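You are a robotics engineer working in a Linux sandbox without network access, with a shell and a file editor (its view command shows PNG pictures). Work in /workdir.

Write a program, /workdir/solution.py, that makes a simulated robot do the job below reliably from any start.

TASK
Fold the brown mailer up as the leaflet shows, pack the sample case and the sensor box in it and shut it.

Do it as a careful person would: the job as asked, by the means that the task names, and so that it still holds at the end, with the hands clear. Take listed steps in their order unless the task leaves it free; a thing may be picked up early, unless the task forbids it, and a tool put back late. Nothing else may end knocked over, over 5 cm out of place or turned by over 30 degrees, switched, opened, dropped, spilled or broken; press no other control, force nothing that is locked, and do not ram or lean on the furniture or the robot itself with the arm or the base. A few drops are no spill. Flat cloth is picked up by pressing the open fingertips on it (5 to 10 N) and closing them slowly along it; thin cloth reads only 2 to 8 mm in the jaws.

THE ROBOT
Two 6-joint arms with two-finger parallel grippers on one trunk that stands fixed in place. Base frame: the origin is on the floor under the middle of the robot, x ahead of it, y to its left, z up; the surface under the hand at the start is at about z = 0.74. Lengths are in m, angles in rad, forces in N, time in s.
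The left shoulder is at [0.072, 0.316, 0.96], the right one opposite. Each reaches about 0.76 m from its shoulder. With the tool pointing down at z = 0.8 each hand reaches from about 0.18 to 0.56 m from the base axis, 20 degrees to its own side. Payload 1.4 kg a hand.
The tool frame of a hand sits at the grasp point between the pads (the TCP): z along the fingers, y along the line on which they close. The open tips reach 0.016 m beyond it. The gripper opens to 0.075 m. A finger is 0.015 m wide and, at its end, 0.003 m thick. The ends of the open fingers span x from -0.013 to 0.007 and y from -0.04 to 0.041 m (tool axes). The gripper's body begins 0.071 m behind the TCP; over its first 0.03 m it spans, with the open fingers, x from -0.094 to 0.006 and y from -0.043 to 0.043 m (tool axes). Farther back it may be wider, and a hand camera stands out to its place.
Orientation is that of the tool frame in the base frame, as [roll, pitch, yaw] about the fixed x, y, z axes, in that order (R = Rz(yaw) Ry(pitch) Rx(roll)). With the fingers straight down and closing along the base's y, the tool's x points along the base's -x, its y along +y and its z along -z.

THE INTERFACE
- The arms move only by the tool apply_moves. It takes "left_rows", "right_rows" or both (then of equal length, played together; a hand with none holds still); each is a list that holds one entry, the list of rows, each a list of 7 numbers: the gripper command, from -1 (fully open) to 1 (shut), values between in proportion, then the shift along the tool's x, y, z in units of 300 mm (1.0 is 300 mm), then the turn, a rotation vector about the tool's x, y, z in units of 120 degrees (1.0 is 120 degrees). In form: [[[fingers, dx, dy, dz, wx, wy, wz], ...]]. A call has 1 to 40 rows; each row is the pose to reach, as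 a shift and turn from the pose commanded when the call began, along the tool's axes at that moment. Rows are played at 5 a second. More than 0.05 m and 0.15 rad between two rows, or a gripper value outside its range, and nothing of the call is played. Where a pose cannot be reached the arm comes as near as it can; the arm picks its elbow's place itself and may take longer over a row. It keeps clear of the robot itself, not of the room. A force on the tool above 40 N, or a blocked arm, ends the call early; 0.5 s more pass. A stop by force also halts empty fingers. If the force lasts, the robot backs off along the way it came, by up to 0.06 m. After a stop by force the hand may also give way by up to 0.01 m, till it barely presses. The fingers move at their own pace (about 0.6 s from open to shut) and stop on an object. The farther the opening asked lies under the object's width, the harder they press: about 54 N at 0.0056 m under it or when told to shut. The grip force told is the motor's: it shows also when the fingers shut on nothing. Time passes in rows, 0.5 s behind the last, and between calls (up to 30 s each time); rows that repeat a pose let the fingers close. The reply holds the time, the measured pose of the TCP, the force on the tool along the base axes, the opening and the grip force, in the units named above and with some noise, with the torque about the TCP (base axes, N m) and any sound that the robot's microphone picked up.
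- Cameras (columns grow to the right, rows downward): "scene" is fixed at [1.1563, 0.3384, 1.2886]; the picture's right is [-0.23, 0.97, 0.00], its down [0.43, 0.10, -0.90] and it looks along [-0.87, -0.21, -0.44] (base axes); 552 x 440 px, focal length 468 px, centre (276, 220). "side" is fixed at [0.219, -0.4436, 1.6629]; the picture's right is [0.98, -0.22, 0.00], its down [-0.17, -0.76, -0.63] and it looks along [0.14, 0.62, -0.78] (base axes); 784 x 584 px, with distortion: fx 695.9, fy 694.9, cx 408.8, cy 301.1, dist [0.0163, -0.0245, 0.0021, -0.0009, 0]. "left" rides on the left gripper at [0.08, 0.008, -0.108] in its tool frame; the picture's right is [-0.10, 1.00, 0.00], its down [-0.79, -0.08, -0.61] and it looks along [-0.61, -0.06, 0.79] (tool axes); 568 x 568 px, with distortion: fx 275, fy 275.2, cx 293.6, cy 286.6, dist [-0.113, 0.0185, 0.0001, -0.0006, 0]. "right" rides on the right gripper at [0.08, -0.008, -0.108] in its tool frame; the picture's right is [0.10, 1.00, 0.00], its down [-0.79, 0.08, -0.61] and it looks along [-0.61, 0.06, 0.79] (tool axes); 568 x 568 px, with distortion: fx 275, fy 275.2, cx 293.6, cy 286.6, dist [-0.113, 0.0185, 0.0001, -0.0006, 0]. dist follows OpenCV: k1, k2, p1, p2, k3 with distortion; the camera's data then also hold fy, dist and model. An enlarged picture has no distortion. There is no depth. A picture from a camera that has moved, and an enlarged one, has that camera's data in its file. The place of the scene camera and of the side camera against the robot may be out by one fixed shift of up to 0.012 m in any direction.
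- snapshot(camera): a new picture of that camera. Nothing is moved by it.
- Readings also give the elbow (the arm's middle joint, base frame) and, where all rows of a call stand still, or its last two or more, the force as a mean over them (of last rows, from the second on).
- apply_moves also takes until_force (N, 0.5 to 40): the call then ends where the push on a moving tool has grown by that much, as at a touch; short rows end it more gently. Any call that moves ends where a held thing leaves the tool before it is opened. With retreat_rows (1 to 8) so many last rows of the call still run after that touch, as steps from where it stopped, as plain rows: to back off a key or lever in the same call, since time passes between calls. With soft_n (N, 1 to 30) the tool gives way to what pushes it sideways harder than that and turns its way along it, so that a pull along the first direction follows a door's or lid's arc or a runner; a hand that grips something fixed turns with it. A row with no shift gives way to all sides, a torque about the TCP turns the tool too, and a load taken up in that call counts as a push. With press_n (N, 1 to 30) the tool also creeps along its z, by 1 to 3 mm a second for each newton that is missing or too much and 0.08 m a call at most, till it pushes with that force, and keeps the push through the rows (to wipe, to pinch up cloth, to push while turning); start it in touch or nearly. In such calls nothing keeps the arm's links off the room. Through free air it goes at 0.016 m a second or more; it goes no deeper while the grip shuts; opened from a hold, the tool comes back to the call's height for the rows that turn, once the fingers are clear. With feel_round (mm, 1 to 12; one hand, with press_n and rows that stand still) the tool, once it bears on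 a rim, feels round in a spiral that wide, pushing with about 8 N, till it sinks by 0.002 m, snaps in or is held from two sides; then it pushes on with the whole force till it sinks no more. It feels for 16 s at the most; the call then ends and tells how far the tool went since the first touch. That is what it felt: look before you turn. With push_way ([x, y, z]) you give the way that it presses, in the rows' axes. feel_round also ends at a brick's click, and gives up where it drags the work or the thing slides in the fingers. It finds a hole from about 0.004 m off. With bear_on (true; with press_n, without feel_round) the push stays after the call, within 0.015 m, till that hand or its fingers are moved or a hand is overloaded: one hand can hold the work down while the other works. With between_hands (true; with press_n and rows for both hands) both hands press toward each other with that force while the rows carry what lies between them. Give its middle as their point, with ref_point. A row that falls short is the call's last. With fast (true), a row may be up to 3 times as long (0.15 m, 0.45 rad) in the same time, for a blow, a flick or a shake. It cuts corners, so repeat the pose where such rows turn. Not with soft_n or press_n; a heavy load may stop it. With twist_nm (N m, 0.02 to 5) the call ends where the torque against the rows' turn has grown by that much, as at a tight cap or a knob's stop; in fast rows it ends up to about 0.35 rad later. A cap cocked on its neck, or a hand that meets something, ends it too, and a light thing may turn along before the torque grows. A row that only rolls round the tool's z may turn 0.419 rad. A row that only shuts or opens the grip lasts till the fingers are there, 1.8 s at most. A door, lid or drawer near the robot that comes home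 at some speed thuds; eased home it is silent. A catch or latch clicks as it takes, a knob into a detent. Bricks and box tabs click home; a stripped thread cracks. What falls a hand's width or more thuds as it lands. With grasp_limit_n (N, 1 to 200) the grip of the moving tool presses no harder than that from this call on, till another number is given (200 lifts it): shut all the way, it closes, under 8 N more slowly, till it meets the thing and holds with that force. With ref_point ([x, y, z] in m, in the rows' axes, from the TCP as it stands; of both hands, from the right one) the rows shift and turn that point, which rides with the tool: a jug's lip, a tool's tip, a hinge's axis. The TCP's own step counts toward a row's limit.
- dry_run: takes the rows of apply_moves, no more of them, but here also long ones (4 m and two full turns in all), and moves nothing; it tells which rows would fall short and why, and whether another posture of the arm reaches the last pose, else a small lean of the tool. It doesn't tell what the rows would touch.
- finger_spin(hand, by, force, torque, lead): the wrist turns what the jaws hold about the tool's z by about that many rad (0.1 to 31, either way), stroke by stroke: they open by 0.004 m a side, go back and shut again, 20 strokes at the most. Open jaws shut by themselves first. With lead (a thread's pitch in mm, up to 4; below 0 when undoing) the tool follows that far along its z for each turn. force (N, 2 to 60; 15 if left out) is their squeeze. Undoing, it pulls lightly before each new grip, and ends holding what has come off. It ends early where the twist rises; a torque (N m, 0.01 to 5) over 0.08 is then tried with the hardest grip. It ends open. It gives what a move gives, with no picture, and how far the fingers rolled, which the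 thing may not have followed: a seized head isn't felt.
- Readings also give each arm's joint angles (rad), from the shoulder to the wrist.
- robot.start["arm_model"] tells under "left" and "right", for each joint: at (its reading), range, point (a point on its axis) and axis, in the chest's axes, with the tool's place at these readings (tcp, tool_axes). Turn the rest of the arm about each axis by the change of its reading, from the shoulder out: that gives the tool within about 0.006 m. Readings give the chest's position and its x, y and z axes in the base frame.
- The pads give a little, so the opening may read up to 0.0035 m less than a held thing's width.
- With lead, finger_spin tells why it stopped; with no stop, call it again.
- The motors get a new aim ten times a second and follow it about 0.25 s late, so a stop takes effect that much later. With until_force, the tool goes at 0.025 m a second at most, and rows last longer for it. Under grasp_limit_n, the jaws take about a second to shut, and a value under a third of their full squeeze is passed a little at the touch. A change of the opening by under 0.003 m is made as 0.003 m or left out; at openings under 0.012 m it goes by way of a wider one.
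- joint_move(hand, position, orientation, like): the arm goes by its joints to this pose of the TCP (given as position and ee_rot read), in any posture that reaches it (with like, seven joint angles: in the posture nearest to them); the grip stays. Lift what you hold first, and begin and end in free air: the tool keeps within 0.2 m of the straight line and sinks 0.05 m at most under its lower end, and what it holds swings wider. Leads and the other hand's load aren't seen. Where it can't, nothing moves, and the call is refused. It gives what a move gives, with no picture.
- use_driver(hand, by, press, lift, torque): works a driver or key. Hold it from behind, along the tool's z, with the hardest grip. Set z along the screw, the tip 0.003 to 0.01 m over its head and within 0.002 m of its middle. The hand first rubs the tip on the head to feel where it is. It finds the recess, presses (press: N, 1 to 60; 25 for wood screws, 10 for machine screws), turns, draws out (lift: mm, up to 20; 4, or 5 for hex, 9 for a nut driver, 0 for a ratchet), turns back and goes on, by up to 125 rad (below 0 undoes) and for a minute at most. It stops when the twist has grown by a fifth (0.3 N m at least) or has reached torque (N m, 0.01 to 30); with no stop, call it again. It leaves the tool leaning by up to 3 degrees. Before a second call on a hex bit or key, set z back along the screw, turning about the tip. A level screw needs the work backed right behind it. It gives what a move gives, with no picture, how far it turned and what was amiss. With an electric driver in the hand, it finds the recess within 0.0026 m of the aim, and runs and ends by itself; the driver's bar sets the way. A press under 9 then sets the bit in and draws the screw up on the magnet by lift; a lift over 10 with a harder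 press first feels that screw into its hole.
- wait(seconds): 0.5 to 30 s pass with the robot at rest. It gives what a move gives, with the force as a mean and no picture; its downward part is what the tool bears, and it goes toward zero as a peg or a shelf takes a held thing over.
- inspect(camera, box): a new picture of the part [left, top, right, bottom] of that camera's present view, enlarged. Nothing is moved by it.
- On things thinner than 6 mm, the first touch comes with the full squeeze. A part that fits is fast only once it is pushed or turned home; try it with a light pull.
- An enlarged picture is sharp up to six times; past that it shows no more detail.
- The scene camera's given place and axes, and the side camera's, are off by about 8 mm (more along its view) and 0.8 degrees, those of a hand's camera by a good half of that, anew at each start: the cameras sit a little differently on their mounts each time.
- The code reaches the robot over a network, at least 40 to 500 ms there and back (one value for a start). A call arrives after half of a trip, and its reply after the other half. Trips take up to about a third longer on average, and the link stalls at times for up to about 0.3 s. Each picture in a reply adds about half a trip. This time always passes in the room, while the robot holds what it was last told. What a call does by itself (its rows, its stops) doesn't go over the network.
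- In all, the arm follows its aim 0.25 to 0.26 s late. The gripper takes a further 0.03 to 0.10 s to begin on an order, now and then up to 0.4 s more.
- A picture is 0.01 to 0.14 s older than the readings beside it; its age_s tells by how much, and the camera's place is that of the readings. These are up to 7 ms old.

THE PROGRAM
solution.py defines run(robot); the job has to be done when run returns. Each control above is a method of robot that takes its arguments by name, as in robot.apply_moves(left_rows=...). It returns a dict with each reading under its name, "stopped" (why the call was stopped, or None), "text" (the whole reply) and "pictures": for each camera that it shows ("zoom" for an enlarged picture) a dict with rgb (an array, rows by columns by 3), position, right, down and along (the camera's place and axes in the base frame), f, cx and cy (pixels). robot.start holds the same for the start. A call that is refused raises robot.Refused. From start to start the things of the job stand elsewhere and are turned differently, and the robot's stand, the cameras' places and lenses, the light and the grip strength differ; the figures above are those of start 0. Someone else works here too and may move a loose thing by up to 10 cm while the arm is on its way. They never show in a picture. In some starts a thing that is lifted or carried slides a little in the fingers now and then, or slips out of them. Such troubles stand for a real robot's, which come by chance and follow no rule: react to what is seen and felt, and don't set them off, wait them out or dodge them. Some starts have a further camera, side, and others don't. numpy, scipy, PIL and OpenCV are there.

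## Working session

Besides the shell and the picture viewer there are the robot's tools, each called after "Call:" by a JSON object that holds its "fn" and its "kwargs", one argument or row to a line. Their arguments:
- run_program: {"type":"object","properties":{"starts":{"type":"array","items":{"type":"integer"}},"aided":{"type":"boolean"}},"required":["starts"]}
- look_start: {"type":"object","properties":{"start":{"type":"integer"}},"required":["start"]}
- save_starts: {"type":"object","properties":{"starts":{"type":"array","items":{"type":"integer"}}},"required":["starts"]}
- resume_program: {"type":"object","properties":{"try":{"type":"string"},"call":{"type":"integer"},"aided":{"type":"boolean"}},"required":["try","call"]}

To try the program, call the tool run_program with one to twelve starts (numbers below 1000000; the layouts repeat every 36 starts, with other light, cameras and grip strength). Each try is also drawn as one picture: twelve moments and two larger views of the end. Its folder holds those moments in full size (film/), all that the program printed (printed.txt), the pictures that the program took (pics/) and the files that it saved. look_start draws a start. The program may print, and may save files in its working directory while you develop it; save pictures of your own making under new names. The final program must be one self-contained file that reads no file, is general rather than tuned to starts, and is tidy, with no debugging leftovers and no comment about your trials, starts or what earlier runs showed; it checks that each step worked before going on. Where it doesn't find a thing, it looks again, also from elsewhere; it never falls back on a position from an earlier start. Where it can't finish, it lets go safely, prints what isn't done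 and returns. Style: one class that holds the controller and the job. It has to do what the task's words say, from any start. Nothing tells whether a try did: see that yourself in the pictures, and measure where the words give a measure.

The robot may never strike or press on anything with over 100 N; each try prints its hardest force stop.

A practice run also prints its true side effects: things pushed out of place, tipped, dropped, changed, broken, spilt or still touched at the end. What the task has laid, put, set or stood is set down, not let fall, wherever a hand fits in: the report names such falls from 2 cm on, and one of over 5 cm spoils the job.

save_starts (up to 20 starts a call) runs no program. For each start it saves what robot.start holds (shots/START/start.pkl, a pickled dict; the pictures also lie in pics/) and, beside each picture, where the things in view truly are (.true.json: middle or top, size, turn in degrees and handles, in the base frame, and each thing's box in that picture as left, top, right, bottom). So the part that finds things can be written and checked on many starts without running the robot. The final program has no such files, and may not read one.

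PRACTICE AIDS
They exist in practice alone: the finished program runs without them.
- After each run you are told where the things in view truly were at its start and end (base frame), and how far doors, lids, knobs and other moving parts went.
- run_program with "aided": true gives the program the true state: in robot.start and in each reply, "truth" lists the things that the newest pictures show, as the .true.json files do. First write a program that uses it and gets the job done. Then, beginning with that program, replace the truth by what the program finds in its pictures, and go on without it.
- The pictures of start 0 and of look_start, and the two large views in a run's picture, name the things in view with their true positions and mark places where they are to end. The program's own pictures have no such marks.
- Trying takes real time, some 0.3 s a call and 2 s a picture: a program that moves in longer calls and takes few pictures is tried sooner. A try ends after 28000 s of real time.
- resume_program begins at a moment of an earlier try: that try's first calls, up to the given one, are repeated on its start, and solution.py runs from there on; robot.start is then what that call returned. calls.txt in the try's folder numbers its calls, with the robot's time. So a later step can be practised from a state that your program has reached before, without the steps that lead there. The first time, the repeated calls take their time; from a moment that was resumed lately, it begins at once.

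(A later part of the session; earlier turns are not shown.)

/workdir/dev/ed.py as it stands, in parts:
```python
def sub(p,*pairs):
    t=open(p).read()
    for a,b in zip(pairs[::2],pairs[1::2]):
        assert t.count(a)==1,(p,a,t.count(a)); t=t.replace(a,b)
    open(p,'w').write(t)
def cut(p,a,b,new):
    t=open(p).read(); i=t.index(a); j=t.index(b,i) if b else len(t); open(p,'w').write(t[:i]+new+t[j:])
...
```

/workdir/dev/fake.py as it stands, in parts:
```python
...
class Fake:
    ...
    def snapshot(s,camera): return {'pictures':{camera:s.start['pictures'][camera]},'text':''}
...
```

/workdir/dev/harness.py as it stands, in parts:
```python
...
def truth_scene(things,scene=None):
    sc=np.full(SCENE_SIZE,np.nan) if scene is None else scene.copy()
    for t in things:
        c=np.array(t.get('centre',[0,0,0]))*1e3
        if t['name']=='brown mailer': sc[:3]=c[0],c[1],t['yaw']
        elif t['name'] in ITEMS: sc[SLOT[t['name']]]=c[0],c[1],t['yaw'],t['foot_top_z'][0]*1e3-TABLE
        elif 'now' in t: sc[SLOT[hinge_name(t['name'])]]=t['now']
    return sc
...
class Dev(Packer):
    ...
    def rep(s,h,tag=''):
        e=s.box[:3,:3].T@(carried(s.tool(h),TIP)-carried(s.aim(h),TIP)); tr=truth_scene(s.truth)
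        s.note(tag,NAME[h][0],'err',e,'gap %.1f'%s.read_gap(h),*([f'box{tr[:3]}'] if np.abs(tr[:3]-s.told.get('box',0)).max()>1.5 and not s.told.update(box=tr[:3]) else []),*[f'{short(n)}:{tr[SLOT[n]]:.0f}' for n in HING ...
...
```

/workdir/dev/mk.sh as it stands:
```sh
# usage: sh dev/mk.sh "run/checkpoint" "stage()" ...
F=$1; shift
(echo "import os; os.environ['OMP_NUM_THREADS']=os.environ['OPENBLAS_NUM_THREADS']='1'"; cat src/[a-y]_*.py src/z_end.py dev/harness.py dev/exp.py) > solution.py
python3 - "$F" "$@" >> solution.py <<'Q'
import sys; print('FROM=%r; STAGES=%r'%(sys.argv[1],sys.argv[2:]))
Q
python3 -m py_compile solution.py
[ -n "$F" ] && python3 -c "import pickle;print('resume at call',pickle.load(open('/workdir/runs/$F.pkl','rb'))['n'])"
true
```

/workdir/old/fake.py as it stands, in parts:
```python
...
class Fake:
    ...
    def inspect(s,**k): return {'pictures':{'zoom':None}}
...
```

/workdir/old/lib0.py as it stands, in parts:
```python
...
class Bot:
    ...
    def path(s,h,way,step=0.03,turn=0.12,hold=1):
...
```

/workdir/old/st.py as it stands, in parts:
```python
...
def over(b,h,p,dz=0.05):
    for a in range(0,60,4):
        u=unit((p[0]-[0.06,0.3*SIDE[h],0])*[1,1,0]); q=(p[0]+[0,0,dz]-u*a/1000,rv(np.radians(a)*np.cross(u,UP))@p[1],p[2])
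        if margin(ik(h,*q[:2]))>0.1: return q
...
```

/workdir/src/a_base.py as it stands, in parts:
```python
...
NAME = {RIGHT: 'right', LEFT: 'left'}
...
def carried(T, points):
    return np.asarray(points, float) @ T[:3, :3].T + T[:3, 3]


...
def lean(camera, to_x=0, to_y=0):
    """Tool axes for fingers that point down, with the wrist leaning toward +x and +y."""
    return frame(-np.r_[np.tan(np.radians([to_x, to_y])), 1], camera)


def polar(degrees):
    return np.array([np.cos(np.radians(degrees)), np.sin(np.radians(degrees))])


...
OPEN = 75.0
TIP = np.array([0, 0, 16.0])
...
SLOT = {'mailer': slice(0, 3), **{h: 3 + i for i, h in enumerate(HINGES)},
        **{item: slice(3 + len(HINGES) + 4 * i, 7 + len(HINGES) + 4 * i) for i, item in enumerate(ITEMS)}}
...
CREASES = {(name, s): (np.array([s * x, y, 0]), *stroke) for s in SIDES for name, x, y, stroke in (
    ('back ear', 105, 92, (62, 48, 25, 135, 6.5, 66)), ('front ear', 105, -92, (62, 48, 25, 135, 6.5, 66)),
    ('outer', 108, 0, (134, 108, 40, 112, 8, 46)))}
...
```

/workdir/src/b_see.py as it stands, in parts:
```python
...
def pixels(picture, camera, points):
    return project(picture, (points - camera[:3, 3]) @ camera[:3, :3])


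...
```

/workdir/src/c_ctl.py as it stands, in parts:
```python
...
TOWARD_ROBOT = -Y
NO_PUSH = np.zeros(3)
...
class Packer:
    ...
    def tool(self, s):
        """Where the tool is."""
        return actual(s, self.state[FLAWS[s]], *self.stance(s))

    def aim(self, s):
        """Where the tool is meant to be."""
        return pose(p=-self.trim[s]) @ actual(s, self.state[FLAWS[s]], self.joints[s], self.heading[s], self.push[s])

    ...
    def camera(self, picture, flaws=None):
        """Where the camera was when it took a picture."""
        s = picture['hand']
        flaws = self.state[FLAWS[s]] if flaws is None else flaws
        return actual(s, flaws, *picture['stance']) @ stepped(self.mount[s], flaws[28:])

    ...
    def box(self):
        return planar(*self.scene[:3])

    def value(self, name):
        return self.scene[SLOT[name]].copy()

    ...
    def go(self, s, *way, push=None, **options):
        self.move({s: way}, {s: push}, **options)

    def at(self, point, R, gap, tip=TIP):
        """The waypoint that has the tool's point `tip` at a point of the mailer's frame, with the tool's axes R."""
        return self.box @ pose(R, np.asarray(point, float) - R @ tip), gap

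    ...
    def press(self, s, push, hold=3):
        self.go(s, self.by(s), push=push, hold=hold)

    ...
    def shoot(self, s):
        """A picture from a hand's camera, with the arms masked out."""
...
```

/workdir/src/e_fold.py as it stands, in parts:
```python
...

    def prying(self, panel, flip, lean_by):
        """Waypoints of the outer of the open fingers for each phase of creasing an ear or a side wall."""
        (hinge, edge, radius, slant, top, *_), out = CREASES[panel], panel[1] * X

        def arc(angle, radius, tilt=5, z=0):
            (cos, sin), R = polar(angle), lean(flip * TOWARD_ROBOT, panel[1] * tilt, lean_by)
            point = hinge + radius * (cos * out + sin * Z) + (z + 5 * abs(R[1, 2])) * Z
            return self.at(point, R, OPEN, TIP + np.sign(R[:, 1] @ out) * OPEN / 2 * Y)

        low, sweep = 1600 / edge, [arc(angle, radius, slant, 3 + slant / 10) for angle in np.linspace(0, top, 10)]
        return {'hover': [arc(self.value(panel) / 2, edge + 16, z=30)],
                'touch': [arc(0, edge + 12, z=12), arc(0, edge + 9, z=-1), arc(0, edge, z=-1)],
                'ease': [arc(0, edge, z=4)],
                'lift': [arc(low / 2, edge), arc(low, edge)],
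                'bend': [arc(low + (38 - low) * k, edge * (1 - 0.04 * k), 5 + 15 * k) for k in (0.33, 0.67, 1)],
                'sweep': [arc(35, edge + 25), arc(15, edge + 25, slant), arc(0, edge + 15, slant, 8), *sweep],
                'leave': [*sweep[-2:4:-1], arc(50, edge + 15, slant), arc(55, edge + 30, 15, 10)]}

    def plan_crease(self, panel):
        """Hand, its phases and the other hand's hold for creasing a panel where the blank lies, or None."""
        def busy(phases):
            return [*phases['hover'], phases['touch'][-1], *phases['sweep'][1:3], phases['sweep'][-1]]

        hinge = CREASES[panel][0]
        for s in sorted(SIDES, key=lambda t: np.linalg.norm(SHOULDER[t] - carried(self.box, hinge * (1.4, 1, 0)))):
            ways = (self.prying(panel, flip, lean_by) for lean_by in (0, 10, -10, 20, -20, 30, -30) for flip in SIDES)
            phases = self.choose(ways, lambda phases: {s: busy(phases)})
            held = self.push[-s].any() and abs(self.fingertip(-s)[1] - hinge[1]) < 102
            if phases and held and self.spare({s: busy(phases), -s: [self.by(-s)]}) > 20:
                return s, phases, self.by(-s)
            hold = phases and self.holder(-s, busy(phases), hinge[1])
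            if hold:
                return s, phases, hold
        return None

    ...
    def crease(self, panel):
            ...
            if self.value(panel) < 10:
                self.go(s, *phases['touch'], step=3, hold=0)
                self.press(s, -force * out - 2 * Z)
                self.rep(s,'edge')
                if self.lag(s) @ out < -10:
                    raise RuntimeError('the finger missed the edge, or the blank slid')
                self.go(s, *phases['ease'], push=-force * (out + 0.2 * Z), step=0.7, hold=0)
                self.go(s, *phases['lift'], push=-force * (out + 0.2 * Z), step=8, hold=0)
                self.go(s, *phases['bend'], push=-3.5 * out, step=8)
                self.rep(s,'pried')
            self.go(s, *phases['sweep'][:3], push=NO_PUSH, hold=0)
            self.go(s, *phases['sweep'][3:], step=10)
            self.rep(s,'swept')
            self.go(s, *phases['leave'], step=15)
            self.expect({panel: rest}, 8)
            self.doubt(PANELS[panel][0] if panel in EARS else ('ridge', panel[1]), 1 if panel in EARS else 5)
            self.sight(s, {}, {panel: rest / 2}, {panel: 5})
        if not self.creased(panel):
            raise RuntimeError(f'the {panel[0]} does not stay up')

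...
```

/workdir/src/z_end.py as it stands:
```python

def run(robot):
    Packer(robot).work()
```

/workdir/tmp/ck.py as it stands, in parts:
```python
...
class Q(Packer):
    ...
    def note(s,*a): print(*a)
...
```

```bash
cd /workdir; grep -Ev "CHECK|==" runs/107_start0/log.txt | cut -c1-330
```

```text
184 5 5 0.04 3.5 x236 z40 F4 [9 8 8] x230 z53 F4 [12 12 11] x210 z65 F2 [1 -1 -1]
193    > stopped in row 3 (left hand): the force on the tool passed its limit at 40 N (the readings are from after the stop); the commanded pose is now the measured one
193  in st if c.isalnum() or c in '-_'))
                     ~~~~^^^^^^^^^
  File "<string>", line 1, in <module>
  File "solution.py", line 2195, in _pry
    for w in W: b.go(s,w,push=-f1*out,step=8,hold=0); tell(0)
                ~~~~^^^^^^^^^^^^^^^^^^^^^^^^^^^^^^^^
  File "solution.py", line 829, in go
    self.move({s: way}, {s: push}, **options)
    ~~~~~~~~~^^^^^^^^^^^^^^^^^^^^^^^^^^^^^^^^
  File "solution.py", line 782, in move
    self.play(rows, options)
    ~~~~~~~~~^^^^^^^^^^^^^^^
  File "solution.py", line 2142, in play
    Packer.play(s,rows,options)
    ~~~~~~~~~~~^^^^^^^^^^^^^^^^
  File "solution.py", line 825, in play
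    raise RuntimeError('a hand met something: ' + str(stopped))
RuntimeError: a hand met something: stopped in row 3 (left hand): the force on the tool passed its limit at 40 N (the readings are from after the stop); the commanded pose is now the measured one
```

```bash
cd /workdir; cat dev/ed.py; for r in 0 24 35 39 68; do grep -A3 "swept" runs/103_start$r/log.txt | grep -E "[rl]o=[3-6]" | head -2 | sed -E 's/.*e\[[^]]*\]//' | cut -c1-110; done; cat src/d_job.py
```

```text
def sub(p,*pairs):
    t=open(p).read()
    for a,b in zip(pairs[::2],pairs[1::2]):
        assert t.count(a)==1,(p,a,t.count(a)); t=t.replace(a,b)
    open(p,'w').write(t)
def cut(p,a,b,new):
    t=open(p).read(); i=t.index(a); j=t.index(b,i) if b else len(t); open(p,'w').write(t[:i]+new+t[j:])
A,B,C,D,E,W,F,G=('/workdir/src/'+n+'.py' for n in('a_base','b_see','c_ctl','d_job','e_fold','e_walls','f_pack','g_shut'))
 ro=3(1.0) rr=-5!-0(-) lfe=73!67(0.8)
 ro=53(0.4) rr=-3!1(-) lfe=72!67(0.8) lbe=69!66(-)
 rbe=66(0.5) ro=3(1.0) rr=-8!-1(-) ri=3!-1(1.0)
 ro=53(0.7) rr=-3!1(-) lbe=73!68(-)
 rbe=64(0.7) ro=3(0.9) rr=-4!-0(-)
 ro=4!0(1.0) rr=2!8(-)
 rfe=68(0.8) ro=53(0.6)
 rfe=64!67(0.9) rbe=70!66(-) ro=55!52(-) lr=-6!-0(-)
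 rfe=67(0.8) rbe=63(0.7) ro=53(0.6)
 rfe=63(0.9) rbe=69!65(-) ro=54!51(0.7) lo=3(0.9)
    # ------------------------------------------------------------ finding things

    def attempt(self, what, act, tries=4):
        """Do a step, and after a mishap let go, find the mailer again and repeat it."""
        for left in range(tries, 0, -1):
            try:
                return act()
            except RuntimeError as mishap:
                if left == 1:
                    raise
                print(f'Trying again to {what}: {mishap}.')
                self.let_go()
                self.find_mailer()

    def let_go(self):
        """Open the fingers a little, draw both hands back and take them out of the way."""
        for s in SIDES:
            if self.headroom(s, self.joints[s], self.gap[s]) < 25:
                self.grip(s, max(self.gap[s], min(self.read_gap(s) + 14, OPEN)), push=NO_PUSH, grasp_limit_n=200)
                self.go(s, self.by(s, (0, 0, 15), back=50))
        for s in sorted(SIDES, key=lambda t: self.route(t, self.posture(t, self.rest(t)[0]), self.gap[t])[1]):
            self.retire(s)

    def overview(self, sides=SIDES, aside=0):
        """Pictures of the whole table."""
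        pictures = []
        for s in sides:
            for eye, target, roll in (((330, -400, 380), (470, -500, 0), -40), ((270, -300, 380), (380, -350, 0), 40),
                                      ((330, -200, 380), (470, 100, 0), 40), ((330, -200, 380), (470, -50, 0), -40)):
                eye, target = np.multiply(eye, (1, s, 1)), np.multiply(target, (1, s, 1))
                self.travel(s, self.viewpoint(s, eye - aside * (X / 2 + Z), target, s * roll))
                pictures.append(self.shoot(s))
            self.retire(s)
        return pictures

    def search(self, thing, pictures, middle, spread):
        return hunt(self.views(pictures), marks(thing, self.scene), middle, spread, self.table if thing in ITEMS else None)

    def sight(self, s, *guesses, picture=None):
        """Look, and insist that the mailer is seen."""
        seen = self.look(s, *guesses, picture=picture)
        if seen['mailer'] < 0.5:
            raise RuntimeError('the mailer is not where it was')
        return seen

    def find_mailer(self):
        """Look the table over, and find where the mailer has got to and how it is folded."""
        for aside in (0, 60):
            pictures, state, cov = self.overview(aside=aside), self.state.copy(), self.cov.copy()
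            place, _ = self.search('mailer', pictures, self.value('mailer'), (160, 160, 60))
            pictures = self.clearest(pictures, planar(*place))[:3]
            self.refold(pictures, [self.value('mailer'), place])
            if np.mean([self.look(picture['hand'], picture=picture)['mailer'] for picture in pictures]) > 0.55:
                return
            self.state, self.cov = state, cov
        raise RuntimeError('cannot find the mailer')

    def clearest(self, pictures, box):
        """Pictures in the order of how much they show of the blank at a pose."""
        return sorted(pictures, key=lambda picture: -shade(self.views([picture]), 'card', carried(box, OUTLINE))[1].sum())

    def survey(self):
        """Find the flat blank, the items, and the free part of the table."""
        self.let_go()
        pictures = [picture for s in SIDES for picture in self.find_blank(s)]
        self.table = table_map(self.views(pictures), self.box)
        x, y, _ = TABLE_CELLS.transpose(2, 0, 1)
        self.depth = min(x[(self.table < 8) & (abs(y) < 150) & (x > 600)], default=900) + 4
        self.note('depth',self.depth)
        for item in ITEMS:
            self.find_item(item, pictures)

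    def find_blank(self, s):
        """Find the flat blank with a hand whose flaws are not known yet, and learn them roughly."""
        for aside in (0, 40, 80):
            pictures, state, cov = self.overview([s], aside), self.state.copy(), self.cov.copy()
            place, score = self.search('blank', pictures, (420, 50, 0), (260, 400, 180))
            self.note('blank',place,score)
            self.believe('mailer', place, (30, 30, 5))
            if min([self.look(s, picture=picture)['mailer'] for picture in self.clearest(pictures, self.box)][:2]) > 0.6:
                self.attempt('measure the hands against the blank', lambda: self.calibrate(s, 3))
                return pictures
            self.state, self.cov = state, cov
        raise RuntimeError('cannot find the mailer')

    def calibrate(self, s, count):
        """Look at the flat blank in varied postures, to learn where the hand and its camera truly are."""
        rng, middle, offers = np.random.default_rng(0), carried(self.box, (0, 60, 0)), []
        for _ in range(3000):
            R = lean(np.r_[polar(rng.uniform(0, 360)), 0], rng.uniform(-35, 5), -s * rng.uniform(-10, 40))
            sight = R @ unit(TIP - self.mount[s][:3, 3] + 15 * X)
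            T = pose(R, middle - sight * rng.uniform(230, 330) - R @ self.mount[s][:3, 3])
            q = self.posture(s, T)
            if len(offers) < 50 and leeway(q) > 0.08 and self.headroom(s, q, OPEN) > 30:
                offers.append((T, q))
            if len(offers) == 50:
                break
        chosen, tips = offers[:1], 0
        while chosen and len(chosen) < count:
            chosen.append(max(offers, key=lambda offer: min(np.linalg.norm(offer[1] - q) for _, q in chosen)))
        while chosen:
            T, _ = chosen.pop(int(np.argmin([abs(q - self.joints[s]).max() for _, q in chosen])))
            self.travel(s, (T, OPEN))
            picture = self.shoot(s)
            tips += self.find_fingertips(s, picture)
            if self.look(s, picture=picture)['mailer'] < 0.5:
                raise RuntimeError('the mailer is not where it was')
        self.retire(s)
        if tips < 2:
            raise RuntimeError('the fingertips did not show')

    def find_item(self, item, pictures=()):
        for aside in (None, 0, 40, 80)[not pictures:]:
            pictures = pictures if aside is None else self.overview(aside=aside)
            place, score = self.search(item, pictures, (480, 50, 0), (350, 680, 180))
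            self.note(item,place,score)
            if score > 0.55:
                return self.believe(item, (*place, 0), (6, 6, 6, 0.01))
        raise RuntimeError('cannot find the ' + item)

    # ------------------------------------------------------------ handling the items

    def grasps(self, item):
        """Ways to take an item across its width, as hand and tool pose in the item's frame, the upright first."""
        ways = grid(SIDES, SIDES, (0, 12, -12, 24, -24, 36, -36), (0, 6, -6), (0, 15, -15, 30, -30))
        for s, flip, along, across, offset in sorted(ways, key=lambda w: abs(w[2:]) @ (1, 3, 0.7)):
            R = lean(flip * X, along, across)
            low = (ITEMS[item][1] / 2 + 10) * abs(R[2, 1]) + 6 * abs(R[2, 0])
            yield int(s), pose(R, np.array([offset, 0, max(5, 2 + low)]) - R @ TIP)

    def grasp(self, item, upright=False):
        """The best grasp within reach for an item where it lies, or None."""
        place = planar(*self.value(item))
        for s, hold in self.grasps(item):
            if upright and hold[2, 2] > -0.999:
                return None
            if all(self.reachable(s, pose(p=z * Z) @ place @ hold, OPEN, 0.06) for z in (0, 45)):
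                return s, hold
        return None

    def still_there(self, s, item):
        """Look at an item from close by; if it has been moved, find it again."""
        before = self.value(item)
        self.doubt(item, (5, 5, 4, 0))
        if (self.look(s)[item] or 0) > 0.6:
            return np.linalg.norm(self.value(item) - before) < 12
        place, score = self.search(item, [self.shoot(s)], before[:3], (130, 130, 180))
        self.note(item,'near',place,score)
        self.believe(item, (*place, 0), (6, 6, 6, 0.01)) if score > 0.55 else self.find_item(item)
        return False

    def rake(self, item):
        """Draw an item that lies too far off nearer, with the shut fingertips pressed on its top."""
        def room(pull):
            corners = footprint(item, pose(p=pull) @ planar(*place))
            return min(20, from_things(np.c_[corners, np.zeros((6, 2))], placed(self.scene))[:len(PANELS)].min())

        def raking(tilt, roll):
            R = lean(about(Z, roll) @ home, *tilt * home[:2])
            return [(pose(R, top + shift - R @ TIP), 0) for shift in (40 * Z, 0, pull)]

        place = self.value(item)
        top = np.r_[place[:2], ITEMS[item][2] + 4]
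        s = min(SIDES, key=lambda t: np.linalg.norm(SHOULDER[t] - top))
        home = unit((SHOULDER[s] - top) * (1, 1, 0))
        pull = max((100 * about(Z, turn) @ home for turn in (0, 20, -20, 40, -40)), key=room)
        way = self.choose(itertools.starmap(raking, itertools.product((25, 35, 45, 55), (0, 60, -60))), lambda way: {s: way})
        if way is None:
            raise RuntimeError(f'the {item} is out of reach')
        self.travel(s, way[0])
        if self.still_there(s, item):
            shift = pose(p=(self.value(item) - place)[:3] * (1, 1, 0))
            self.bear_down(s, (shift @ way[1][0], 0), 4)
            self.go(s, (shift @ way[2][0], 0), step=7)
            self.rep(s,'raked')
            self.ease_off(s)
            self.believe(item, self.value(item) + np.r_[pull, 0], (10, 10, 10, 0.01))
            self.still_there(s, item)

    def pick(self, item, upright=False):
        """Take an item off the table; gives the hand and the tool's pose in the item's frame."""
        for _ in range(6):
            way = self.grasp(item, upright) or self.grasp(item)
            if way is None:
                self.rake(item)
                continue
            s, hold = way
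            if self.headroom(-s, self.joints[-s], self.gap[-s]) < 60:
                self.retire(-s)
            self.travel(s, (pose(p=45 * Z) @ planar(*self.value(item)) @ hold, OPEN))
            if self.still_there(s, item):
                T = planar(*self.value(item)) @ hold
                self.go(s, (pose(p=28 * Z) @ T, OPEN), (T, OPEN), step=7, hold=2)
                self.grip(s, 0, hold=6, grasp_limit_n=12)
                self.rep(s,'grasp')
                if self.holds(s, item):
                    self.forget(item)
                    return s, hold
                self.grip(s, OPEN, grasp_limit_n=200)
                self.go(s, self.by(s, (0, 0, 45)))
        raise RuntimeError('cannot grasp the ' + item)

    def holds(self, s, item):
        return abs(self.read_gap(s) - ITEMS[item][1]) < 6

    def carry(self, s, item, *way, **options):
        self.go(s, *[(T, 0) for T in way], **options)
        if not self.holds(s, item):
            self.grip(s, OPEN, grasp_limit_n=200)
            self.go(s, self.by(s, (0, 0, 60)))
            self.retire(s)
            self.find_item(item)
            raise RuntimeError(f'the {item} slipped out')

    def slide_plan(self, goal):
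        """Poses of the blank on its way to a goal; a long turn is made where the table has most room."""
        now = self.value('mailer')
        turn = wrapped(goal[2] - now[2])
        start, end = (carried(planar(*place), PIVOT)[:2] for place in (now, goal))
        stops = [np.r_[start, now[2]], np.r_[end, now[2] + turn]]
        if abs(turn) > 35:
            middle = min(end[0], self.depth - 295), end[1]
            first = min(np.linalg.norm(middle - start) / 5, abs(turn) - 30) * np.sign(turn)
            stops[1:1] = np.r_[middle, now[2] + first], np.r_[middle, now[2] + turn - 25 * np.sign(turn)]
        path = [stops[0], *[p for a, b in zip(stops[:-1], stops[1:])
                            for p in np.linspace(a, b, int(abs((b - a) / (25, 25, 7)).max()) + 2)[1:]]]
        return [planar(*place) @ pose(p=-PIVOT) for place in path]

    def spare_place(self, item):
        """A function that tells how far a place for an item is from the mailer's way and from the table's edge."""
        outline = np.vstack([OUTLINE, grid((-200, 200), (-95, 95), [0])])
        swept = np.vstack([carried(T, outline)[:, :2] for T in self.slide_plan((self.flat_x, 0, -90))]
                          + [grid(range(260, 500, 20), (-265, 265))])

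        def spare(place):
            corners = footprint(item, planar(*place))
            return np.linalg.norm(swept[:, None] - corners, axis=2).min(), sample(self.table, table_cell(corners)).min()

        return spare

    def swing(self, s, start, end):
        """Tool poses from one to another, turning the way that the wrist allows, without a dip."""
        postures = np.linspace(self.posture(s, start), self.posture(s, end), 7)
        way = [actual(s, self.state[FLAWS[s]], q, np.zeros(6), NO_PUSH) for q in postures]
        return [pose(T[:3, :3], p) for T, p in zip(way, np.linspace(start[:3, 3], end[:3, 3], 7))]

    def park(self, item, s, hold):
        """Set a held item down out of the mailer's way, where it can be taken with an upright hand."""
        here, up = self.aim(s), pose(p=30 * Z)
        places = grid(range(240, 600, 20), -s * np.arange(240, 560, 15), range(0, 360, 30))
        room = np.array([*map(self.spare_place(item), places)])
        far = np.linalg.norm(places[:, :2] - SHOULDER[s][:2], axis=1)
        merit = np.minimum(np.minimum(room[:, 0], 3 * room[:, 1] - 30), 65) - np.maximum(far - 420, 0) / 2
        turned = abs(wrapped(places[:, 2] - flat(here @ np.linalg.inv(hold))[2]))
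        merit -= np.linalg.norm(places[:, :2] - here[:2, 3], axis=1) / 40 + turned / 30
        for place in places[np.argsort(-merit)]:
            T = planar(*place) @ hold
            if self.reachable(s, T, 50) and all(self.reachable(s, P, 50) for P in self.swing(s, up @ here, up @ T)[2::2]):
                break
        self.note('park',place)
        self.carry(s, item, up @ here, step=10)
        self.carry(s, item, *self.swing(s, up @ here, up @ T))
        self.carry(s, item, pose(p=-Z) @ T, step=5)
        self.grip(s, OPEN, grasp_limit_n=200)
        self.believe(item, (*place, 0), (6, 6, 6, 0.01))
        self.go(s, self.by(s, (0, 0, 60)))
        if (self.look(s)[item] or 0) < 0.5:
            self.find_item(item)
        self.retire(s)

    def clear_away(self):
        for item in ITEMS:
            if self.spare_place(item)(self.value(item))[0] < 35 or not self.grasp(item, upright=True):
                self.park(item, *self.pick(item))

    @property
    def flat_x(self):
        """How far from the robot the flat blank is worked on: its lid must stay short of what stands behind."""
        return max(np.clip(self.depth - 332, 325, 390), self.depth - 440)

    @property
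    def wall_x(self):
        """How far from the robot the front wall is raised."""
        return max(390, self.flat_x)

    @property
    def tray_x(self):
        """How far from the robot the side walls are rolled: the floor must lie wholly on the table."""
        return max(365, self.depth - 464)
```

```bash
cd /workdir; grep -Ev "CHECK|==" runs/105_start0/log.txt | cut -c1-330; grep -Ev "CHECK|==" runs/104_start0/log.txt | cut -c1-200 | head -12
```

```text
184 8 5 8 x239 z26 F8 [3 8 8] 5 x238 z28 F5 [4 8 8] 3.5 x238 z30 F3 [5 8 8] 2.5 x238 z31 F3 [6 8 7]
193 8 5 8 x237 z26 F7 [4 9 9] 3.5 x232 z42 F1 [11 9 9]
202 8 5 8 x238 z26 F8 [4 8 8] 3.5 x234 z43 F4 [11 9 8]
213 8 5 8 x240 z14 F8 [3 4 4] 5 x240 z14 F3 [3 4 4] 4 x238 z30 F3 [8 6 5] 4 x234 z40 F3 [11 8 7]
223 7 20 7 x240 z14 F6 [4 3 3] 5 x238 z29 F4 [8 6 5] 4 x234 z39 F3 [11 7 7]
237 8 5 8 x238 z27 F8 [4 9 8] 6 x236 z34 F6 [7 9 9] 5 x233 z43 F5 [10 10 9] 4 x231 z49 F3 [13 10 9] 3.5 x226 z60 F3 [17 11 10] 3.5 x220 z70 F3 [22 11 10] 3.5 x212 z81 F2 [29 11 10]
181 (8, 8, -1, 2, 5) edge x248 z0.1 F9,8 [0 -0 -0] ease x242 z3.4 F5,-4 [1 -0 -0] lift x239 z26.1 F8,-3 [3 8 8]
189 (8, 8, -1, 2, 5) edge x251 z0.1 F9,8 [-0 1 1] ease x242 z3.6 F8,-4 [1 1 1] lift x238 z26.9 F8,-2 [4 9 8]
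197 (8, 4, -1, 2, 5) edge x245 z0.3 F9,7 [0 1 1] ease x242 z3.1 F7,-4 [1 1 1] lift x237 z26.9 F7,-3 [4 9 8]
205 (8, 4, -1, 2, 5) edge x248 z0.2 F9,7 [-0 0 1] ease x242 z2.3 F8,-5 [1 0 1] lift x238 z27.5 F7,-2 [4 9 8]
213 (8, 2, -1, 2, 5) edge x247 z0.3 F8,8 [-0 0 1] ease x242 z3.1 F9,-4 [1 0 1] lift x238 z26.6 F8,-2 [4 9 8]
221 (11, 8, -1, 2, 5) edge x242 z0.2 F10,7 [0 1 1] ease x242 z2.2 F10,-3 [1 1 1] lift x237 z26.4 F10,-2 [0 12 12]
229 (11, 4, -1, 2, 5) edge x248 z0.7 F11,7 [-0 0 1] ease x242 z2.5 F9,-5 [1 0 1] lift x237 z26.2 F9,-2 [1 11 11]
237 (8, 8, -3, 2, 5) edge x252 z0.2 F9,7 [-0 0 1] ease x242 z3.6 F7,-3 [1 0 1] lift x238 z26.4 F7,-3 [4 8 8]
245 (8, 8, -3, 0, 5) edge x246 z0.4 F9,7 [-0 1 1] ease x242 z2.7 F6,-5 [1 1 1] lift x238 z26.3 F7,-3 [4 9 8]
253 (8, 8, -1, 2, 15) edge x250 z0.8 F12,10 [0 1 1] ease x241 z1.5 F6,-5 [1 1 1] lift x237 z27.0 F7,-2 [5 8 8]
261 (8, 8, -1, 2, 25) edge x240 z1.3 F9,8 [0 1 1] ease x240 z1.8 F7,-4 [1 1 1] lift x236 z28.1 F6,-4 [6 8 8]
269 (6, 8, -1, 2, 25) edge x252 z1.2 F11,9 [0 1 1] ease x241 z1.7 F4,-4 [0 1 1] lift x238 z26.9 F5,-3 [7 6 6]
```

```bash
cd /workdir; cat > dev/exp.py <<'Q'
def _pry(b,seq,t0=5,force=8,s=1,zoom=()):
    panel=('outer',s); out=s*X; hinge=CREASES[panel][0]; edge=134
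    R0=np.linalg.inv(b.box)@b.aim(s); flip=1 if R0[1,0]<0 else -1
    def arc(angle, radius, tilt=t0, z=0):
        (cos, sin), R = polar(angle), lean(flip * TOWARD_ROBOT, s * tilt, 0)
        return b.at(hinge + radius * (cos * out + sin * Z) + z * Z, R, OPEN, TIP + np.sign(R[:, 1] @ out) * OPEN / 2 * Y)
    L=[]
    def tell(t):
        T=np.linalg.inv(b.box)@b.tool(s); tip=carried(T,TIP+np.sign(T[0,1]*s)*OPEN/2*Y); tr=truth_scene(b.truth); F=b.box[:3,:3].T@b.reply[NAME[s]+'_force']
        L.append('x%.0f z%.0f F%.0f [%.1f %.1f %.1f]'%(s*tip[0],tip[2],s*F[0],*tr[[SLOT[(n,s)] for n in('outer','ridge','inner')]]))
    b.go(s,arc(0,edge+16,z=30),push=NO_PUSH); b.robot.snapshot(camera=NAME[s])
    b.go(s, arc(0, edge + 12, z=12), arc(0, edge + 9, z=-1), arc(0, edge, z=-1), step=3, hold=0)
    b.press(s, -force * out - 2 * Z)
    b.go(s, arc(0,edge,z=4), push=-force * (out + 0.2 * Z), step=0.7, hold=0)
    b.go(s, arc(6,edge),arc(12,edge), push=-force * (out + 0.2 * Z), step=8, hold=0)
    for k,(a,r,t,f) in enumerate(seq):
        b.go(s,arc(a,r,t),push=-f*out,step=8,hold=0); tell(0)
        if k in zoom:
            p=b.shoot(s); T=b.tool(s); u,v=pixels(p,b.camera(p),carried(T,TIP+np.sign((np.linalg.inv(b.box)@T)[0,1]*s)*OPEN/2*Y)[None])[0].astype(int)
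            b.robot.inspect(camera=NAME[s],box=[int(u-40),int(v-40),int(u+40),int(v+40)])
    b.note(*L)
    b.go(s,arc(20,edge),arc(5,edge),push=-1*out,step=8); b.go(s,arc(0,edge+12,z=12),push=NO_PUSH)
Dev.pry=_pry
Q
sh dev/mk.sh 103_start0/mishap175 "press(-1,-23*Z)" "pry([(20,132,5,3.5),(24,131,5,3.5),(25,130,5,3.5),(26,130,5,3.5),(27,129.5,5,3.5),(28,129,5,3.5),(29,129,5,3.5),(30,128.6,5,3.5),(32,128.6,5,3.5)],zoom=(0,2,4))"
```

```text
resume at call 175
```

Call:
{"fn": "resume_program", "kwargs": {
  "try": "103_start0",
  "call": 175,
  "aided": true
}}

```text
start 0: the program ran to its end; ended at 410 s after 24 calls; force stops 0; side effects: mailer is still touched; picture: runs/108_start0/film.png
truly, at the start (base frame, m): brown mailer middle [0.276, 0.125, 0.741], turned -59.0 degrees; sample case middle [0.415, 0.515, 0.749], turned 140.0 degrees; brown mailer inside top [0.279, 0.127, 0.743], turned -59.0 degrees; sensor box middle [0.397, -0.258, 0.75], turned -43.0 degrees; brown mailer left inner wall middle [0.166, 0.307, 0.741], turned to 0.0 degrees (shut 90.0, open 0.0); brown mailer left wall top middle [0.184, 0.276, 0.741], turned to 0.0 degrees (shut 90.0, open 0.0); brown mailer left back ear middle [0.29, 0.291, 0.741], turned to 0.0 degrees (shut 90.0, open 0.0); brown mailer left lid wing middle [0.383, 0.331, 0.741], turned to 0.0 degrees (shut 90.0, open 0.0); brown mailer left outer wall middle [0.203, 0.246, 0.741], turned to 0.0 degrees (shut 90.0, open 0.0); brown mailer right inner wall middle [0.385, -0.057, 0.741], turned to 0.0 degrees (shut 90.0, open 0.0); brown mailer right front ear middle [0.262, -0.041, 0.741], turned to -0.0 degrees (shut 90.0, open 0.0); brown mailer left front ear middle [0.122,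 0.19, 0.741], turned to -0.0 degrees (shut 90.0, open 0.0); brown mailer right wall top middle [0.367, -0.027, 0.741], turned to 0.0 degrees (shut 90.0, open 0.0); brown mailer right outer wall middle [0.349, 0.004, 0.741], turned to 0.0 degrees (shut 90.0, open 0.0)
truly, at the end (base frame, m): brown mailer middle [0.316, -0.002, 0.741], turned -89.0 degrees; sample case middle [0.415, 0.515, 0.749], turned 140.0 degrees; brown mailer inside top [0.32, -0.002, 0.743], turned -89.0 degrees; sensor box middle [0.39, -0.378, 0.75], turned -30.0 degrees; brown mailer right inner wall middle [0.318, -0.214, 0.742], turned to -0.8 degrees (shut 90.0, open 0.0); brown mailer right wall top middle [0.318, -0.179, 0.742], turned to -0.8 degrees (shut 90.0, open 0.0); brown mailer right outer wall middle [0.318, -0.143, 0.742], turned to 0.8 degrees (shut 90.0, open 0.0); brown mailer left outer wall middle [0.315, 0.139, 0.742], turned to 0.0 degrees (shut 90.0, open 0.0); brown mailer front wall middle [0.218, -0.003, 0.742], turned to 0.0 degrees (shut 90.0, open 0.0); brown mailer left front ear middle [0.218, 0.113, 0.769], turned to 67.3 degrees (shut 90.0, open 0.0); brown mailer back wall middle [0.416, -0.001, 0.742], turned to 0.0 degrees (shut 90.0, open 0.0); brown mailer left back ear middle [0.413, 0.116, 0.769], turned to 66.0 degrees (shut 90.0, open 0.0); brown mailer left wall top middle [0.315, 0.175, 0.742], turned to -0.0 degrees (shut 90.0, open 0.0); brown mailer right front ear middle [0.22, -0.12, 0.769], turned to 67.2 degrees (shut 90.0, open 0.0); brown mailer right back ear middle [0.415, -0.119, 0.769], turned to 65.1 degrees (shut 90.0, open 0.0); brown mailer left inner wall middle [0.314, 0.21, 0.742], turned to 0.0 degrees (shut 90.0, open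 0.0)
truly, parts that move: brown mailer left inner wall turns from 90 (shut) to 0 (open) degrees: 0 at the start, 0 to 0 on the way, 0 at the end; brown mailer left wall top turns from 90 (shut) to 0 (open) degrees: 0 at the start, 0 to 0 on the way, -0 at the end; brown mailer left back ear turns from 90 (shut) to 0 (open) degrees: 0 at the start, 0 to 66.1 on the way, 66 at the end; brown mailer left lid wing turns from 90 (shut) to 0 (open) degrees: 0 at the start, 0 to 0 on the way, 0 at the end; brown mailer left outer wall turns from 90 (shut) to 0 (open) degrees: 0 at the start, 0 to 0 on the way, 0 at the end; brown mailer right inner wall turns from 90 (shut) to 0 (open) degrees: 0 at the start, -0.8 to 11 on the way, -0.8 at the end; brown mailer right front ear turns from 90 (shut) to 0 (open) degrees: -0 at the start, -0 to 67.2 on the way, 67.2 at the end; brown mailer left front ear turns from 90 (shut) to 0 (open) degrees: -0 at the start, -0 to 67.3 on the way, 67.3 at the end
```

```bash
cd /workdir; grep -Ev "CHECK|==" runs/108_start0/log.txt | cut -c1-400; ls runs/108_start0/pics | tail -14
```

```text
197 x234 z44 F4 [10.2 9.6 9.1] x230 z54 F5 [13.3 11.0 10.2] x228 z55 F5 [13.4 11.6 10.8] x228 z57 F4 [13.9 11.9 11.0] x216 z59 F0 [0.8 -0.8 -0.8] x213 z61 F1 [0.8 -0.8 -0.8] x210 z62 F2 [0.8 -0.8 -0.8] x209 z64 F1 [0.8 -0.8 -0.8] x207 z68 F1 [0.8 -0.8 -0.8]
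216_right.json
216_right.png
222_right.json
222_right.png
223_zoom.json
223_zoom.png
226_right.json
226_right.png
227_zoom.json
227_zoom.png
230_right.json
230_right.png
231_zoom.json
231_zoom.png
```

```bash
cd /workdir; python3 -c "
import cv2,numpy as np
I=[cv2.resize(cv2.imread(f'runs/108_start0/pics/{n}_zoom.png'),(400,400)) for n in (223,227,231)]
cv2.imwrite('tmp/a.png',np.hstack(I))"
```

```text
(no output)
```

View /workdir/tmp/a.png

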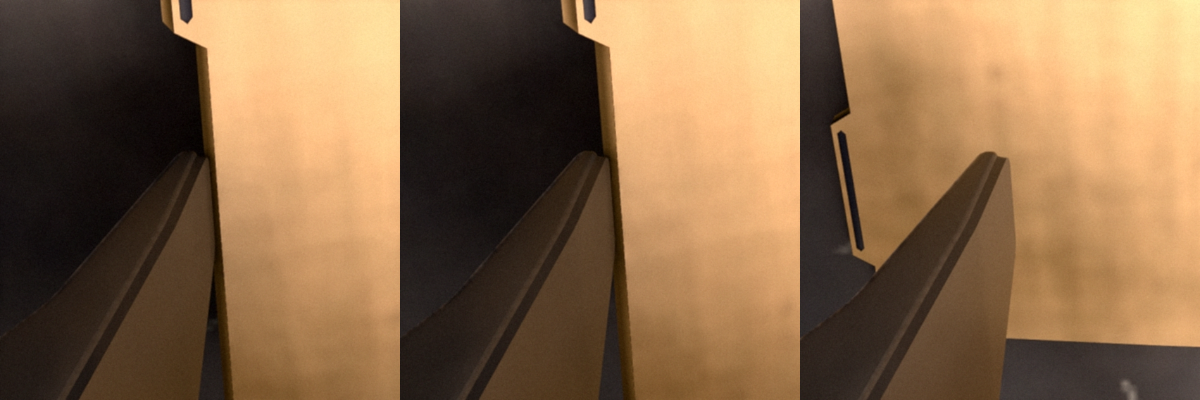

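```bash
cd /workdir; cat src/e_walls.py; sed -n '/^PANELS/,/^CREASES/p' src/a_base.py | grep -n "FOLDS" -A9 | head -24
```

```text
    # ------------------------------------------------------------ the walls

    def crank(self, wall, goal, x=None, ear_from=80, depth=38, along=35):
        """With the right hand on its ear, turn the front or back wall up to an angle, bringing the mailer to x.

        The mailer is moved late, when the lid has risen clear of what stands behind it.
        """
        def way(pinch):
            return [pinch(*angles) for angles in np.linspace((ear_from, self.value(wall)), (91, goal), 9)[1:]]

        def poses():
            return self.toward(x, 8, 3) if x else [self.box] * 8

        ear, start = (wall + ' ear', RIGHT), self.value(wall)
        pinches = (self.by_ear(ear, lean_by, 1, depth, along) for lean_by in range(-40, 60, 6))
        pinch = self.choose(pinches, lambda pinch: {
            RIGHT: [pinch(ear_from, start, 56, 30), pinch(ear_from, start), *self.along(way(pinch), poses())[3::4]]}, np.inf)
        if pinch is None:
            raise RuntimeError(f'the {wall} wall is out of reach')
        self.take(RIGHT, pinch, ear_from, start, back=30)
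        self.haul({RIGHT: way(pinch)}, poses(), push={RIGHT: -5 * Z}, late=True, step=8)
        self.rep(RIGHT,'top')
        self.expect({wall: goal}, 4)
        return pinch

    def crease_wall(self, wall, goal, x):
        rest = 0.55 * goal - 5
        if self.value(wall) > 0.6 * rest and abs(self.value('mailer')[0] - x) < 12:
            return
        self.retire(LEFT)
        pinch = self.crank(wall, goal, x)
        self.go(RIGHT, pinch(90, 0.85 * goal), pinch(90, 0.7 * goal), step=10, hold=0)
        self.release(RIGHT, pinch(90, rest + 2), back=30)
        self.expect({wall: rest}, 4)
        self.retire(RIGHT)
        self.sight(RIGHT, {}, {wall: 0})
        if self.value(wall) < 0.6 * rest:
            raise RuntimeError(f'the {wall} wall does not stay up')

    def raise_front(self):
        """Get a finger under the front wall, sweep it up, pinch it, and so bring the mailer to its place."""
        def arc(angle, radius, tilt, z):
            (cos, sin), (ahead, out) = polar(angle), polar(tilt)
            R = frame((-0.27, out, -ahead), X)
            return self.at((72, -66.5 - radius * cos, radius * sin + z), R, OPEN, TIP - np.sign(R[1, 1]) * OPEN / 2 * Y)

        def pinch(angle, gap=0):
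            waypoint = self.pinching('front', {'front': angle}, (72, -106.5), (-0.27, 1), (1, 0), gap)
            return self.shifted(waypoint, folded('front', {'front': angle})[:3, 2] * max(gap / 2 - 1.5, 0))

        hold = self.holder(LEFT, [arc(0, 70, 25, 6), arc(65, 42, 25, 2), pinch(93)], aside=0)
        if hold is None:
            raise RuntimeError('the front wall is out of reach')
        self.approach({LEFT: self.shifted(hold, 25 * Z), RIGHT: arc(0, 72, 10, 70)})
        self.bear_down(LEFT, hold, 25)
        self.doubt('mailer', NUDGED / 2)
        self.sight(RIGHT)
        self.go(RIGHT, arc(0, 72, 25, 25), arc(0, 70, 25, 6), step=12, hold=0)
        self.go(RIGHT, arc(0, 55, 25, 6), arc(10, 50, 25, 4), step=6, hold=0)
        self.go(RIGHT, arc(25, 42, 25, 2), arc(35, 42, 25, 2), step=6, push=(0, 3, 3), hold=0)
        self.peek(RIGHT,'swept')
        self.go(RIGHT, *[arc(angle, 42, 25, 2) for angle in (45, 55, 65)], step=6, push=(0, 5, 2.5))
        self.peek(RIGHT,'swept')
        self.go(RIGHT, *[pinch(65, gap) for gap in (60, 45, 30, 15, 0)], step=4, hold=3)
        self.peek(RIGHT,'pinch')
        self.check_pinch(RIGHT)
        self.go(RIGHT, *map(pinch, (75, 85, 93)), step=6, push=(0, 2, -6))
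        self.peek(RIGHT,'up')
        self.trim[RIGHT] = self.lag(RIGHT) * Z
        self.go(RIGHT, pinch(93), push=-3 * Z)
        self.ease_off(LEFT, 90)
        self.expect({'front': 91}, 3)
        self.expect({('front ear', s): 84 for s in SIDES})
        self.haul({RIGHT: [pinch(93)] * 2}, self.toward(self.tray_x, 2), step=8)
        self.peek(RIGHT,'hauled')
        self.settle(RIGHT, (1, 1, 0))
        self.go(RIGHT, pinch(96), push=-10 * Z, hold=3)
        self.peek(RIGHT,'hauled')

    def straddle(self, s, height=0, roll=0, gap=68):
        """The waypoint at which the slanted edges of the open fingers lie across the top of a side of the mailer."""
        R = about(X, roll) @ lean(-s * X, 30 * s)
        return self.at((107 * s, -gap / 2 - 2, 60 + height), R, gap, np.array([-28, -np.sign(R[1, 1]) * (gap / 2 + 2), -11]))

    def stand_walls(self):
        """Stand the front and back walls up; the left hand keeps them so by bearing on their ears.

        It then spreads its fingers a little, so that the walls don't lean into the way of the side wall.
        """
        self.raise_front()
        self.travel(LEFT, self.straddle(LEFT, 70, 14))
        self.sight(LEFT)
        self.go(LEFT, self.straddle(LEFT, 20, 14))
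        self.settle(LEFT, (1, 1, 0))
        self.go(LEFT, self.straddle(LEFT, 0, 14), step=4, hold=0)
        self.press(LEFT, -12 * Z)
        self.rep(LEFT,'press')
        self.grip(RIGHT, 50, push=NO_PUSH)
        self.go(RIGHT, self.by(RIGHT, (25, 0, 70)))
        self.doubt('front', 4)
        pinch = self.crank('back', 91, None, 75, 30, 43)
        self.go(LEFT, self.straddle(LEFT), turn=2.3, push=-24 * Z, hold=3)
        self.rep(LEFT,'both')
        self.grip(RIGHT, 24, hold=4, push=NO_PUSH)
        self.go(RIGHT, self.by(RIGHT, (0, -5, 50)), self.at((125, -10, 150), lean(TOWARD_ROBOT, 10, -20), 24), step=15)
        self.grip(LEFT, OPEN)
        self.expect({'front': 89, 'back': 90}, 2)
        self.expect({ear: 84 for ear in EARS})
        for panel in TOP:
            self.doubt(panel, 3)
        self.sight(RIGHT)
        if min(self.value('front'), self.value('back')) < 83:
            raise RuntimeError('the walls do not stand')

    def astride(self, s, x, z, tilt, gap):
        """The waypoint that has the inner fingertip at x, z over a side of the mailer, the wrist tilted outward."""
        R = frame((-s * polar(tilt)[1], 0.34, -polar(tilt)[0]), TOWARD_ROBOT)
        return self.at((s * x, -12, z), R, gap, TIP - np.sign(s * R[0, 1]) * gap / 2 * Y)

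    def roll_side(self, s):
        """Turn a side wall up and roll its inner half over the ears; a slanted finger presses the ridge down."""
        def finger(*where):
            return self.astride(s, *where)

        def on_wall(outer, fold, tilt, gap, off=1):
            x, _, z = carried(folded(('inner', s), side_wall(s, outer, fold)), (198 * s, 0, -off))
            return finger(s * x, z, tilt, gap)

        self.travel(s, finger(215, 170, 20, 45))
        self.doubt('mailer', NUDGED / 2)
        self.sight(s)
        if self.value(('ridge', s)) + self.value(('inner', s)) < 50:
            self.go(s, finger(225, 90, 42, 45), step=30, hold=0)
            self.go(s, on_wall(self.value(('outer', s)), 7, 42, 45, 8), step=15, hold=0)
            self.go(s, on_wall(65, 10, 42, 45), on_wall(80, 14, 45, 48), on_wall(91, 20, 48, 50), step=8)
            self.rep(s,'upright')
            self.go(s, *[on_wall(91, fold, 55, 52) for fold in (28, 36, 45)], step=6, push=(-3 * s, 0, -4))
        else:
            self.go(s, finger(125, 140, 42, OPEN), finger(118, 85, 42, OPEN), hold=0)
            self.go(s, finger(95, 86, 42, OPEN), finger(56, 102, 42, OPEN), step=8)
            self.peek(s,'upright')
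            self.go(s, finger(80, 70, 55, 56), step=6, push=(-3 * s, 0, -2))
        self.peek(s,'level')
        self.go(s, finger(86, 60, 58, 52), step=4, push=(-3 * s, 0, -5), hold=0)
        self.press(s, (-4 * s, 0, -14))
        self.peek(s,'ridge')
        self.go(s, finger(86, 57, 30, 44), finger(86, 48, 5, 36), step=5, push=(-s, 0, -5), hold=0)
        self.peek(s,'past')
        self.go(s, finger(84, 26, 0, 39), step=4, push=-4 * Z)
        self.rep(s,'deep')

    def push_tabs(self, s):
        """Squeeze a rolled side wall together, and bear down with a grip so light that the pads drag its tabs home."""
        self.go(s, self.astride(s, 89, 26, 0, 31), self.astride(s, 93, 26, 0, 23), self.astride(s, 105, 26, 0, 0),
                step=30, hold=5, push=NO_PUSH)
        for _ in range(4):
            self.grip(s, 0, hold=5, grasp_limit_n=16)
            self.note('grip',self.read_gap(s),self.reply[NAME[s]+'_finger_force'])
            if self.read_gap(s) < 9.8 and self.reply[NAME[s] + '_finger_force'] < 25:
                break
            self.grip(s, self.read_gap(s) + 5, hold=2, grasp_limit_n=200)
            self.grip(s, 0, hold=5)
        self.heard, height = '', self.fingertip(s)[2]
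        for force, squeeze in ((24, 16), (34, 16), (34, 10)):
            if 'click' not in self.heard and self.fingertip(s)[2] > height - 12:
                self.go(s, self.by(s), push=(4 * s, force / 4, -force), hold=5, grasp_limit_n=squeeze)
                self.peek(s,force); self.note(self.reply[NAME[s]+'_force'],self.reply[NAME[s]+'_finger_force'],self.fingertip(s)[2])
        self.go(s, self.astride(s, 105, self.fingertip(s)[2], 0, 0), push=NO_PUSH, hold=2)
        self.grip(s, 30, grasp_limit_n=200)
        self.go(s, self.astride(s, 90, 95, 0, 30), hold=0)

    def seat(self, s):
        """Bear down on a rolled side wall, which presses its tabs home and holds the mailer."""
        self.travel(s, self.straddle(s, 40, gap=64), self.straddle(s, 22, gap=64))
        self.go(s, self.straddle(s, 8, gap=64), step=5, hold=0)
        self.press(s, -26 * Z, hold=4)
        self.peek(s,'seat'); self.note(self.reply[NAME[s]+'_force'])

    def unseat(self, s):
        self.press(s, NO_PUSH)
        self.go(s, self.by(s, (0, -10, 50)), self.by(s, (40 * s, -20, 100)))

    def latch(self, s):
        """Roll a side wall in and lock it, while the other hand holds the mailer."""
        for _ in range(3):
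            self.roll_side(s)
            self.push_tabs(s)
            self.expect(side_wall(s, 90, 90), 3)
            self.expect({(ear, s): 90 for ear in ('front ear', 'back ear')}, 1)
            for panel in TOP:
                self.doubt(panel, 2)
            self.seat(s)
            self.unseat(s)
            self.sight(s, {}, side_wall(s, 48, 54))
            if self.value(('outer', s)) > 80:
                held = {name: angle for name, angle in TRAY.items() if name[-1] != -s}
                self.locked.update(held)
                return self.expect(held, 0.5)
        raise RuntimeError(f'the {NAME[s]} side wall does not stay locked')

    def fold_tray(self):
        """Stand the front and back walls up, and lock the side walls over their ears."""
        if not self.locked:
            if not self.lies_at(self.wall_x, 10):
                self.place_blank()
            self.crease_wall('back', 63, self.wall_x)
            self.crease_wall('front', 42, self.wall_x)
            self.stand_walls()
            self.latch(RIGHT)
        self.seat(RIGHT)
        if self.push[LEFT].any():
            self.unseat(LEFT)
        self.latch(LEFT)
        self.unseat(RIGHT)
73:FOLDS = [*[[{name: angle} for angle in range(0, 91, 18)] for name in ('front', 'back')],
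74-         *[[side_wall(s, *angles) for angles in ((0, 0), (23, 0), (46, 4), (48, 27), (48, 54), (90, 90))] for s in SIDES],
75-         *[[{name: angle} for angle in range(0, 91, 18)] for name in TOP + EARS]]
76-# Panels that are creased while the blank lies flat: a point on the hinge, how far out the edge is,
77-# the radius, tilt and end of the finger's sweep, the push on the edge, and the angle that the panel springs back to.
78-CREASES = {(name, s): (np.array([s * x, y, 0]), *stroke) for s in SIDES for name, x, y, stroke in (
```

```bash
cd /workdir; : > dev/exp.py; python3 - <<'Q'
import sys; sys.path.insert(0,'dev')
from ed import *
cut(E,"    def prying(self","    def plan_crease",'''    def prying(self, panel, flip, lean_by):
        """Waypoints of the outer of the open fingers for each phase of creasing an ear or a side wall.

        The finger lifts the card by friction on its end face, about the fold nearest to the edge. Once
        that fold has taken a set, the finger gets under the card and sweeps the whole panel over.
        """
        (hinge, edge, radius, slant, top, *_), out = CREASES[panel], panel[1] * X

        def arc(angle, radius, tilt=5, z=0, knee=0):
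            (cos, sin), R = polar(angle), lean(flip * TOWARD_ROBOT, panel[1] * tilt, lean_by)
            point = hinge + knee * out + (radius - knee) * (cos * out + sin * Z) + (z + 5 * abs(R[1, 2])) * Z
            return self.at(point, R, OPEN, TIP + np.sign(R[:, 1] @ out) * OPEN / 2 * Y)

        lift = [arc(angle, edge, knee=max(0, edge - 66)) for angle in (12, 24, 35, 45)]
        sweep = [arc(angle, radius, slant, 3 + slant / 10) for angle in np.linspace(0, top, 10)]
        return {'hover': [arc(self.value(panel) / 2, edge + 16, z=30)],
                'touch': [arc(0, edge + 12, z=12), arc(0, edge + 9, z=-1), arc(0, edge, z=-1)],
                'ease': [arc(0, edge, z=4)], 'lift': lift[:2], 'bend': lift[2:],
                'sweep': [arc(35, edge + 25), arc(15, edge + 25, slant), arc(0, edge + 15, slant, 8), *sweep],
                'leave': [*sweep[-2:4:-1], arc(50, edge + 15, slant), arc(55, edge + 30, 15, 10)]}

''')
sub(E,"""push=-3.5 * out, step=8)
""","""push=-force * (0.85 * out + 0.45 * Z), step=8)
""","""            self.go(s, *phases['sweep'][:3], push=NO_PUSH, hold=0)
""","""            self.go(s, *phases['sweep'][:3], push=NO_PUSH, hold=0)
            self.rep(s,'set')
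""")
Q
sh dev/mk.sh 103_start0/mishap175 "crease(('outer',1))" "crease(('outer',-1))"
```

```text
resume at call 175
```

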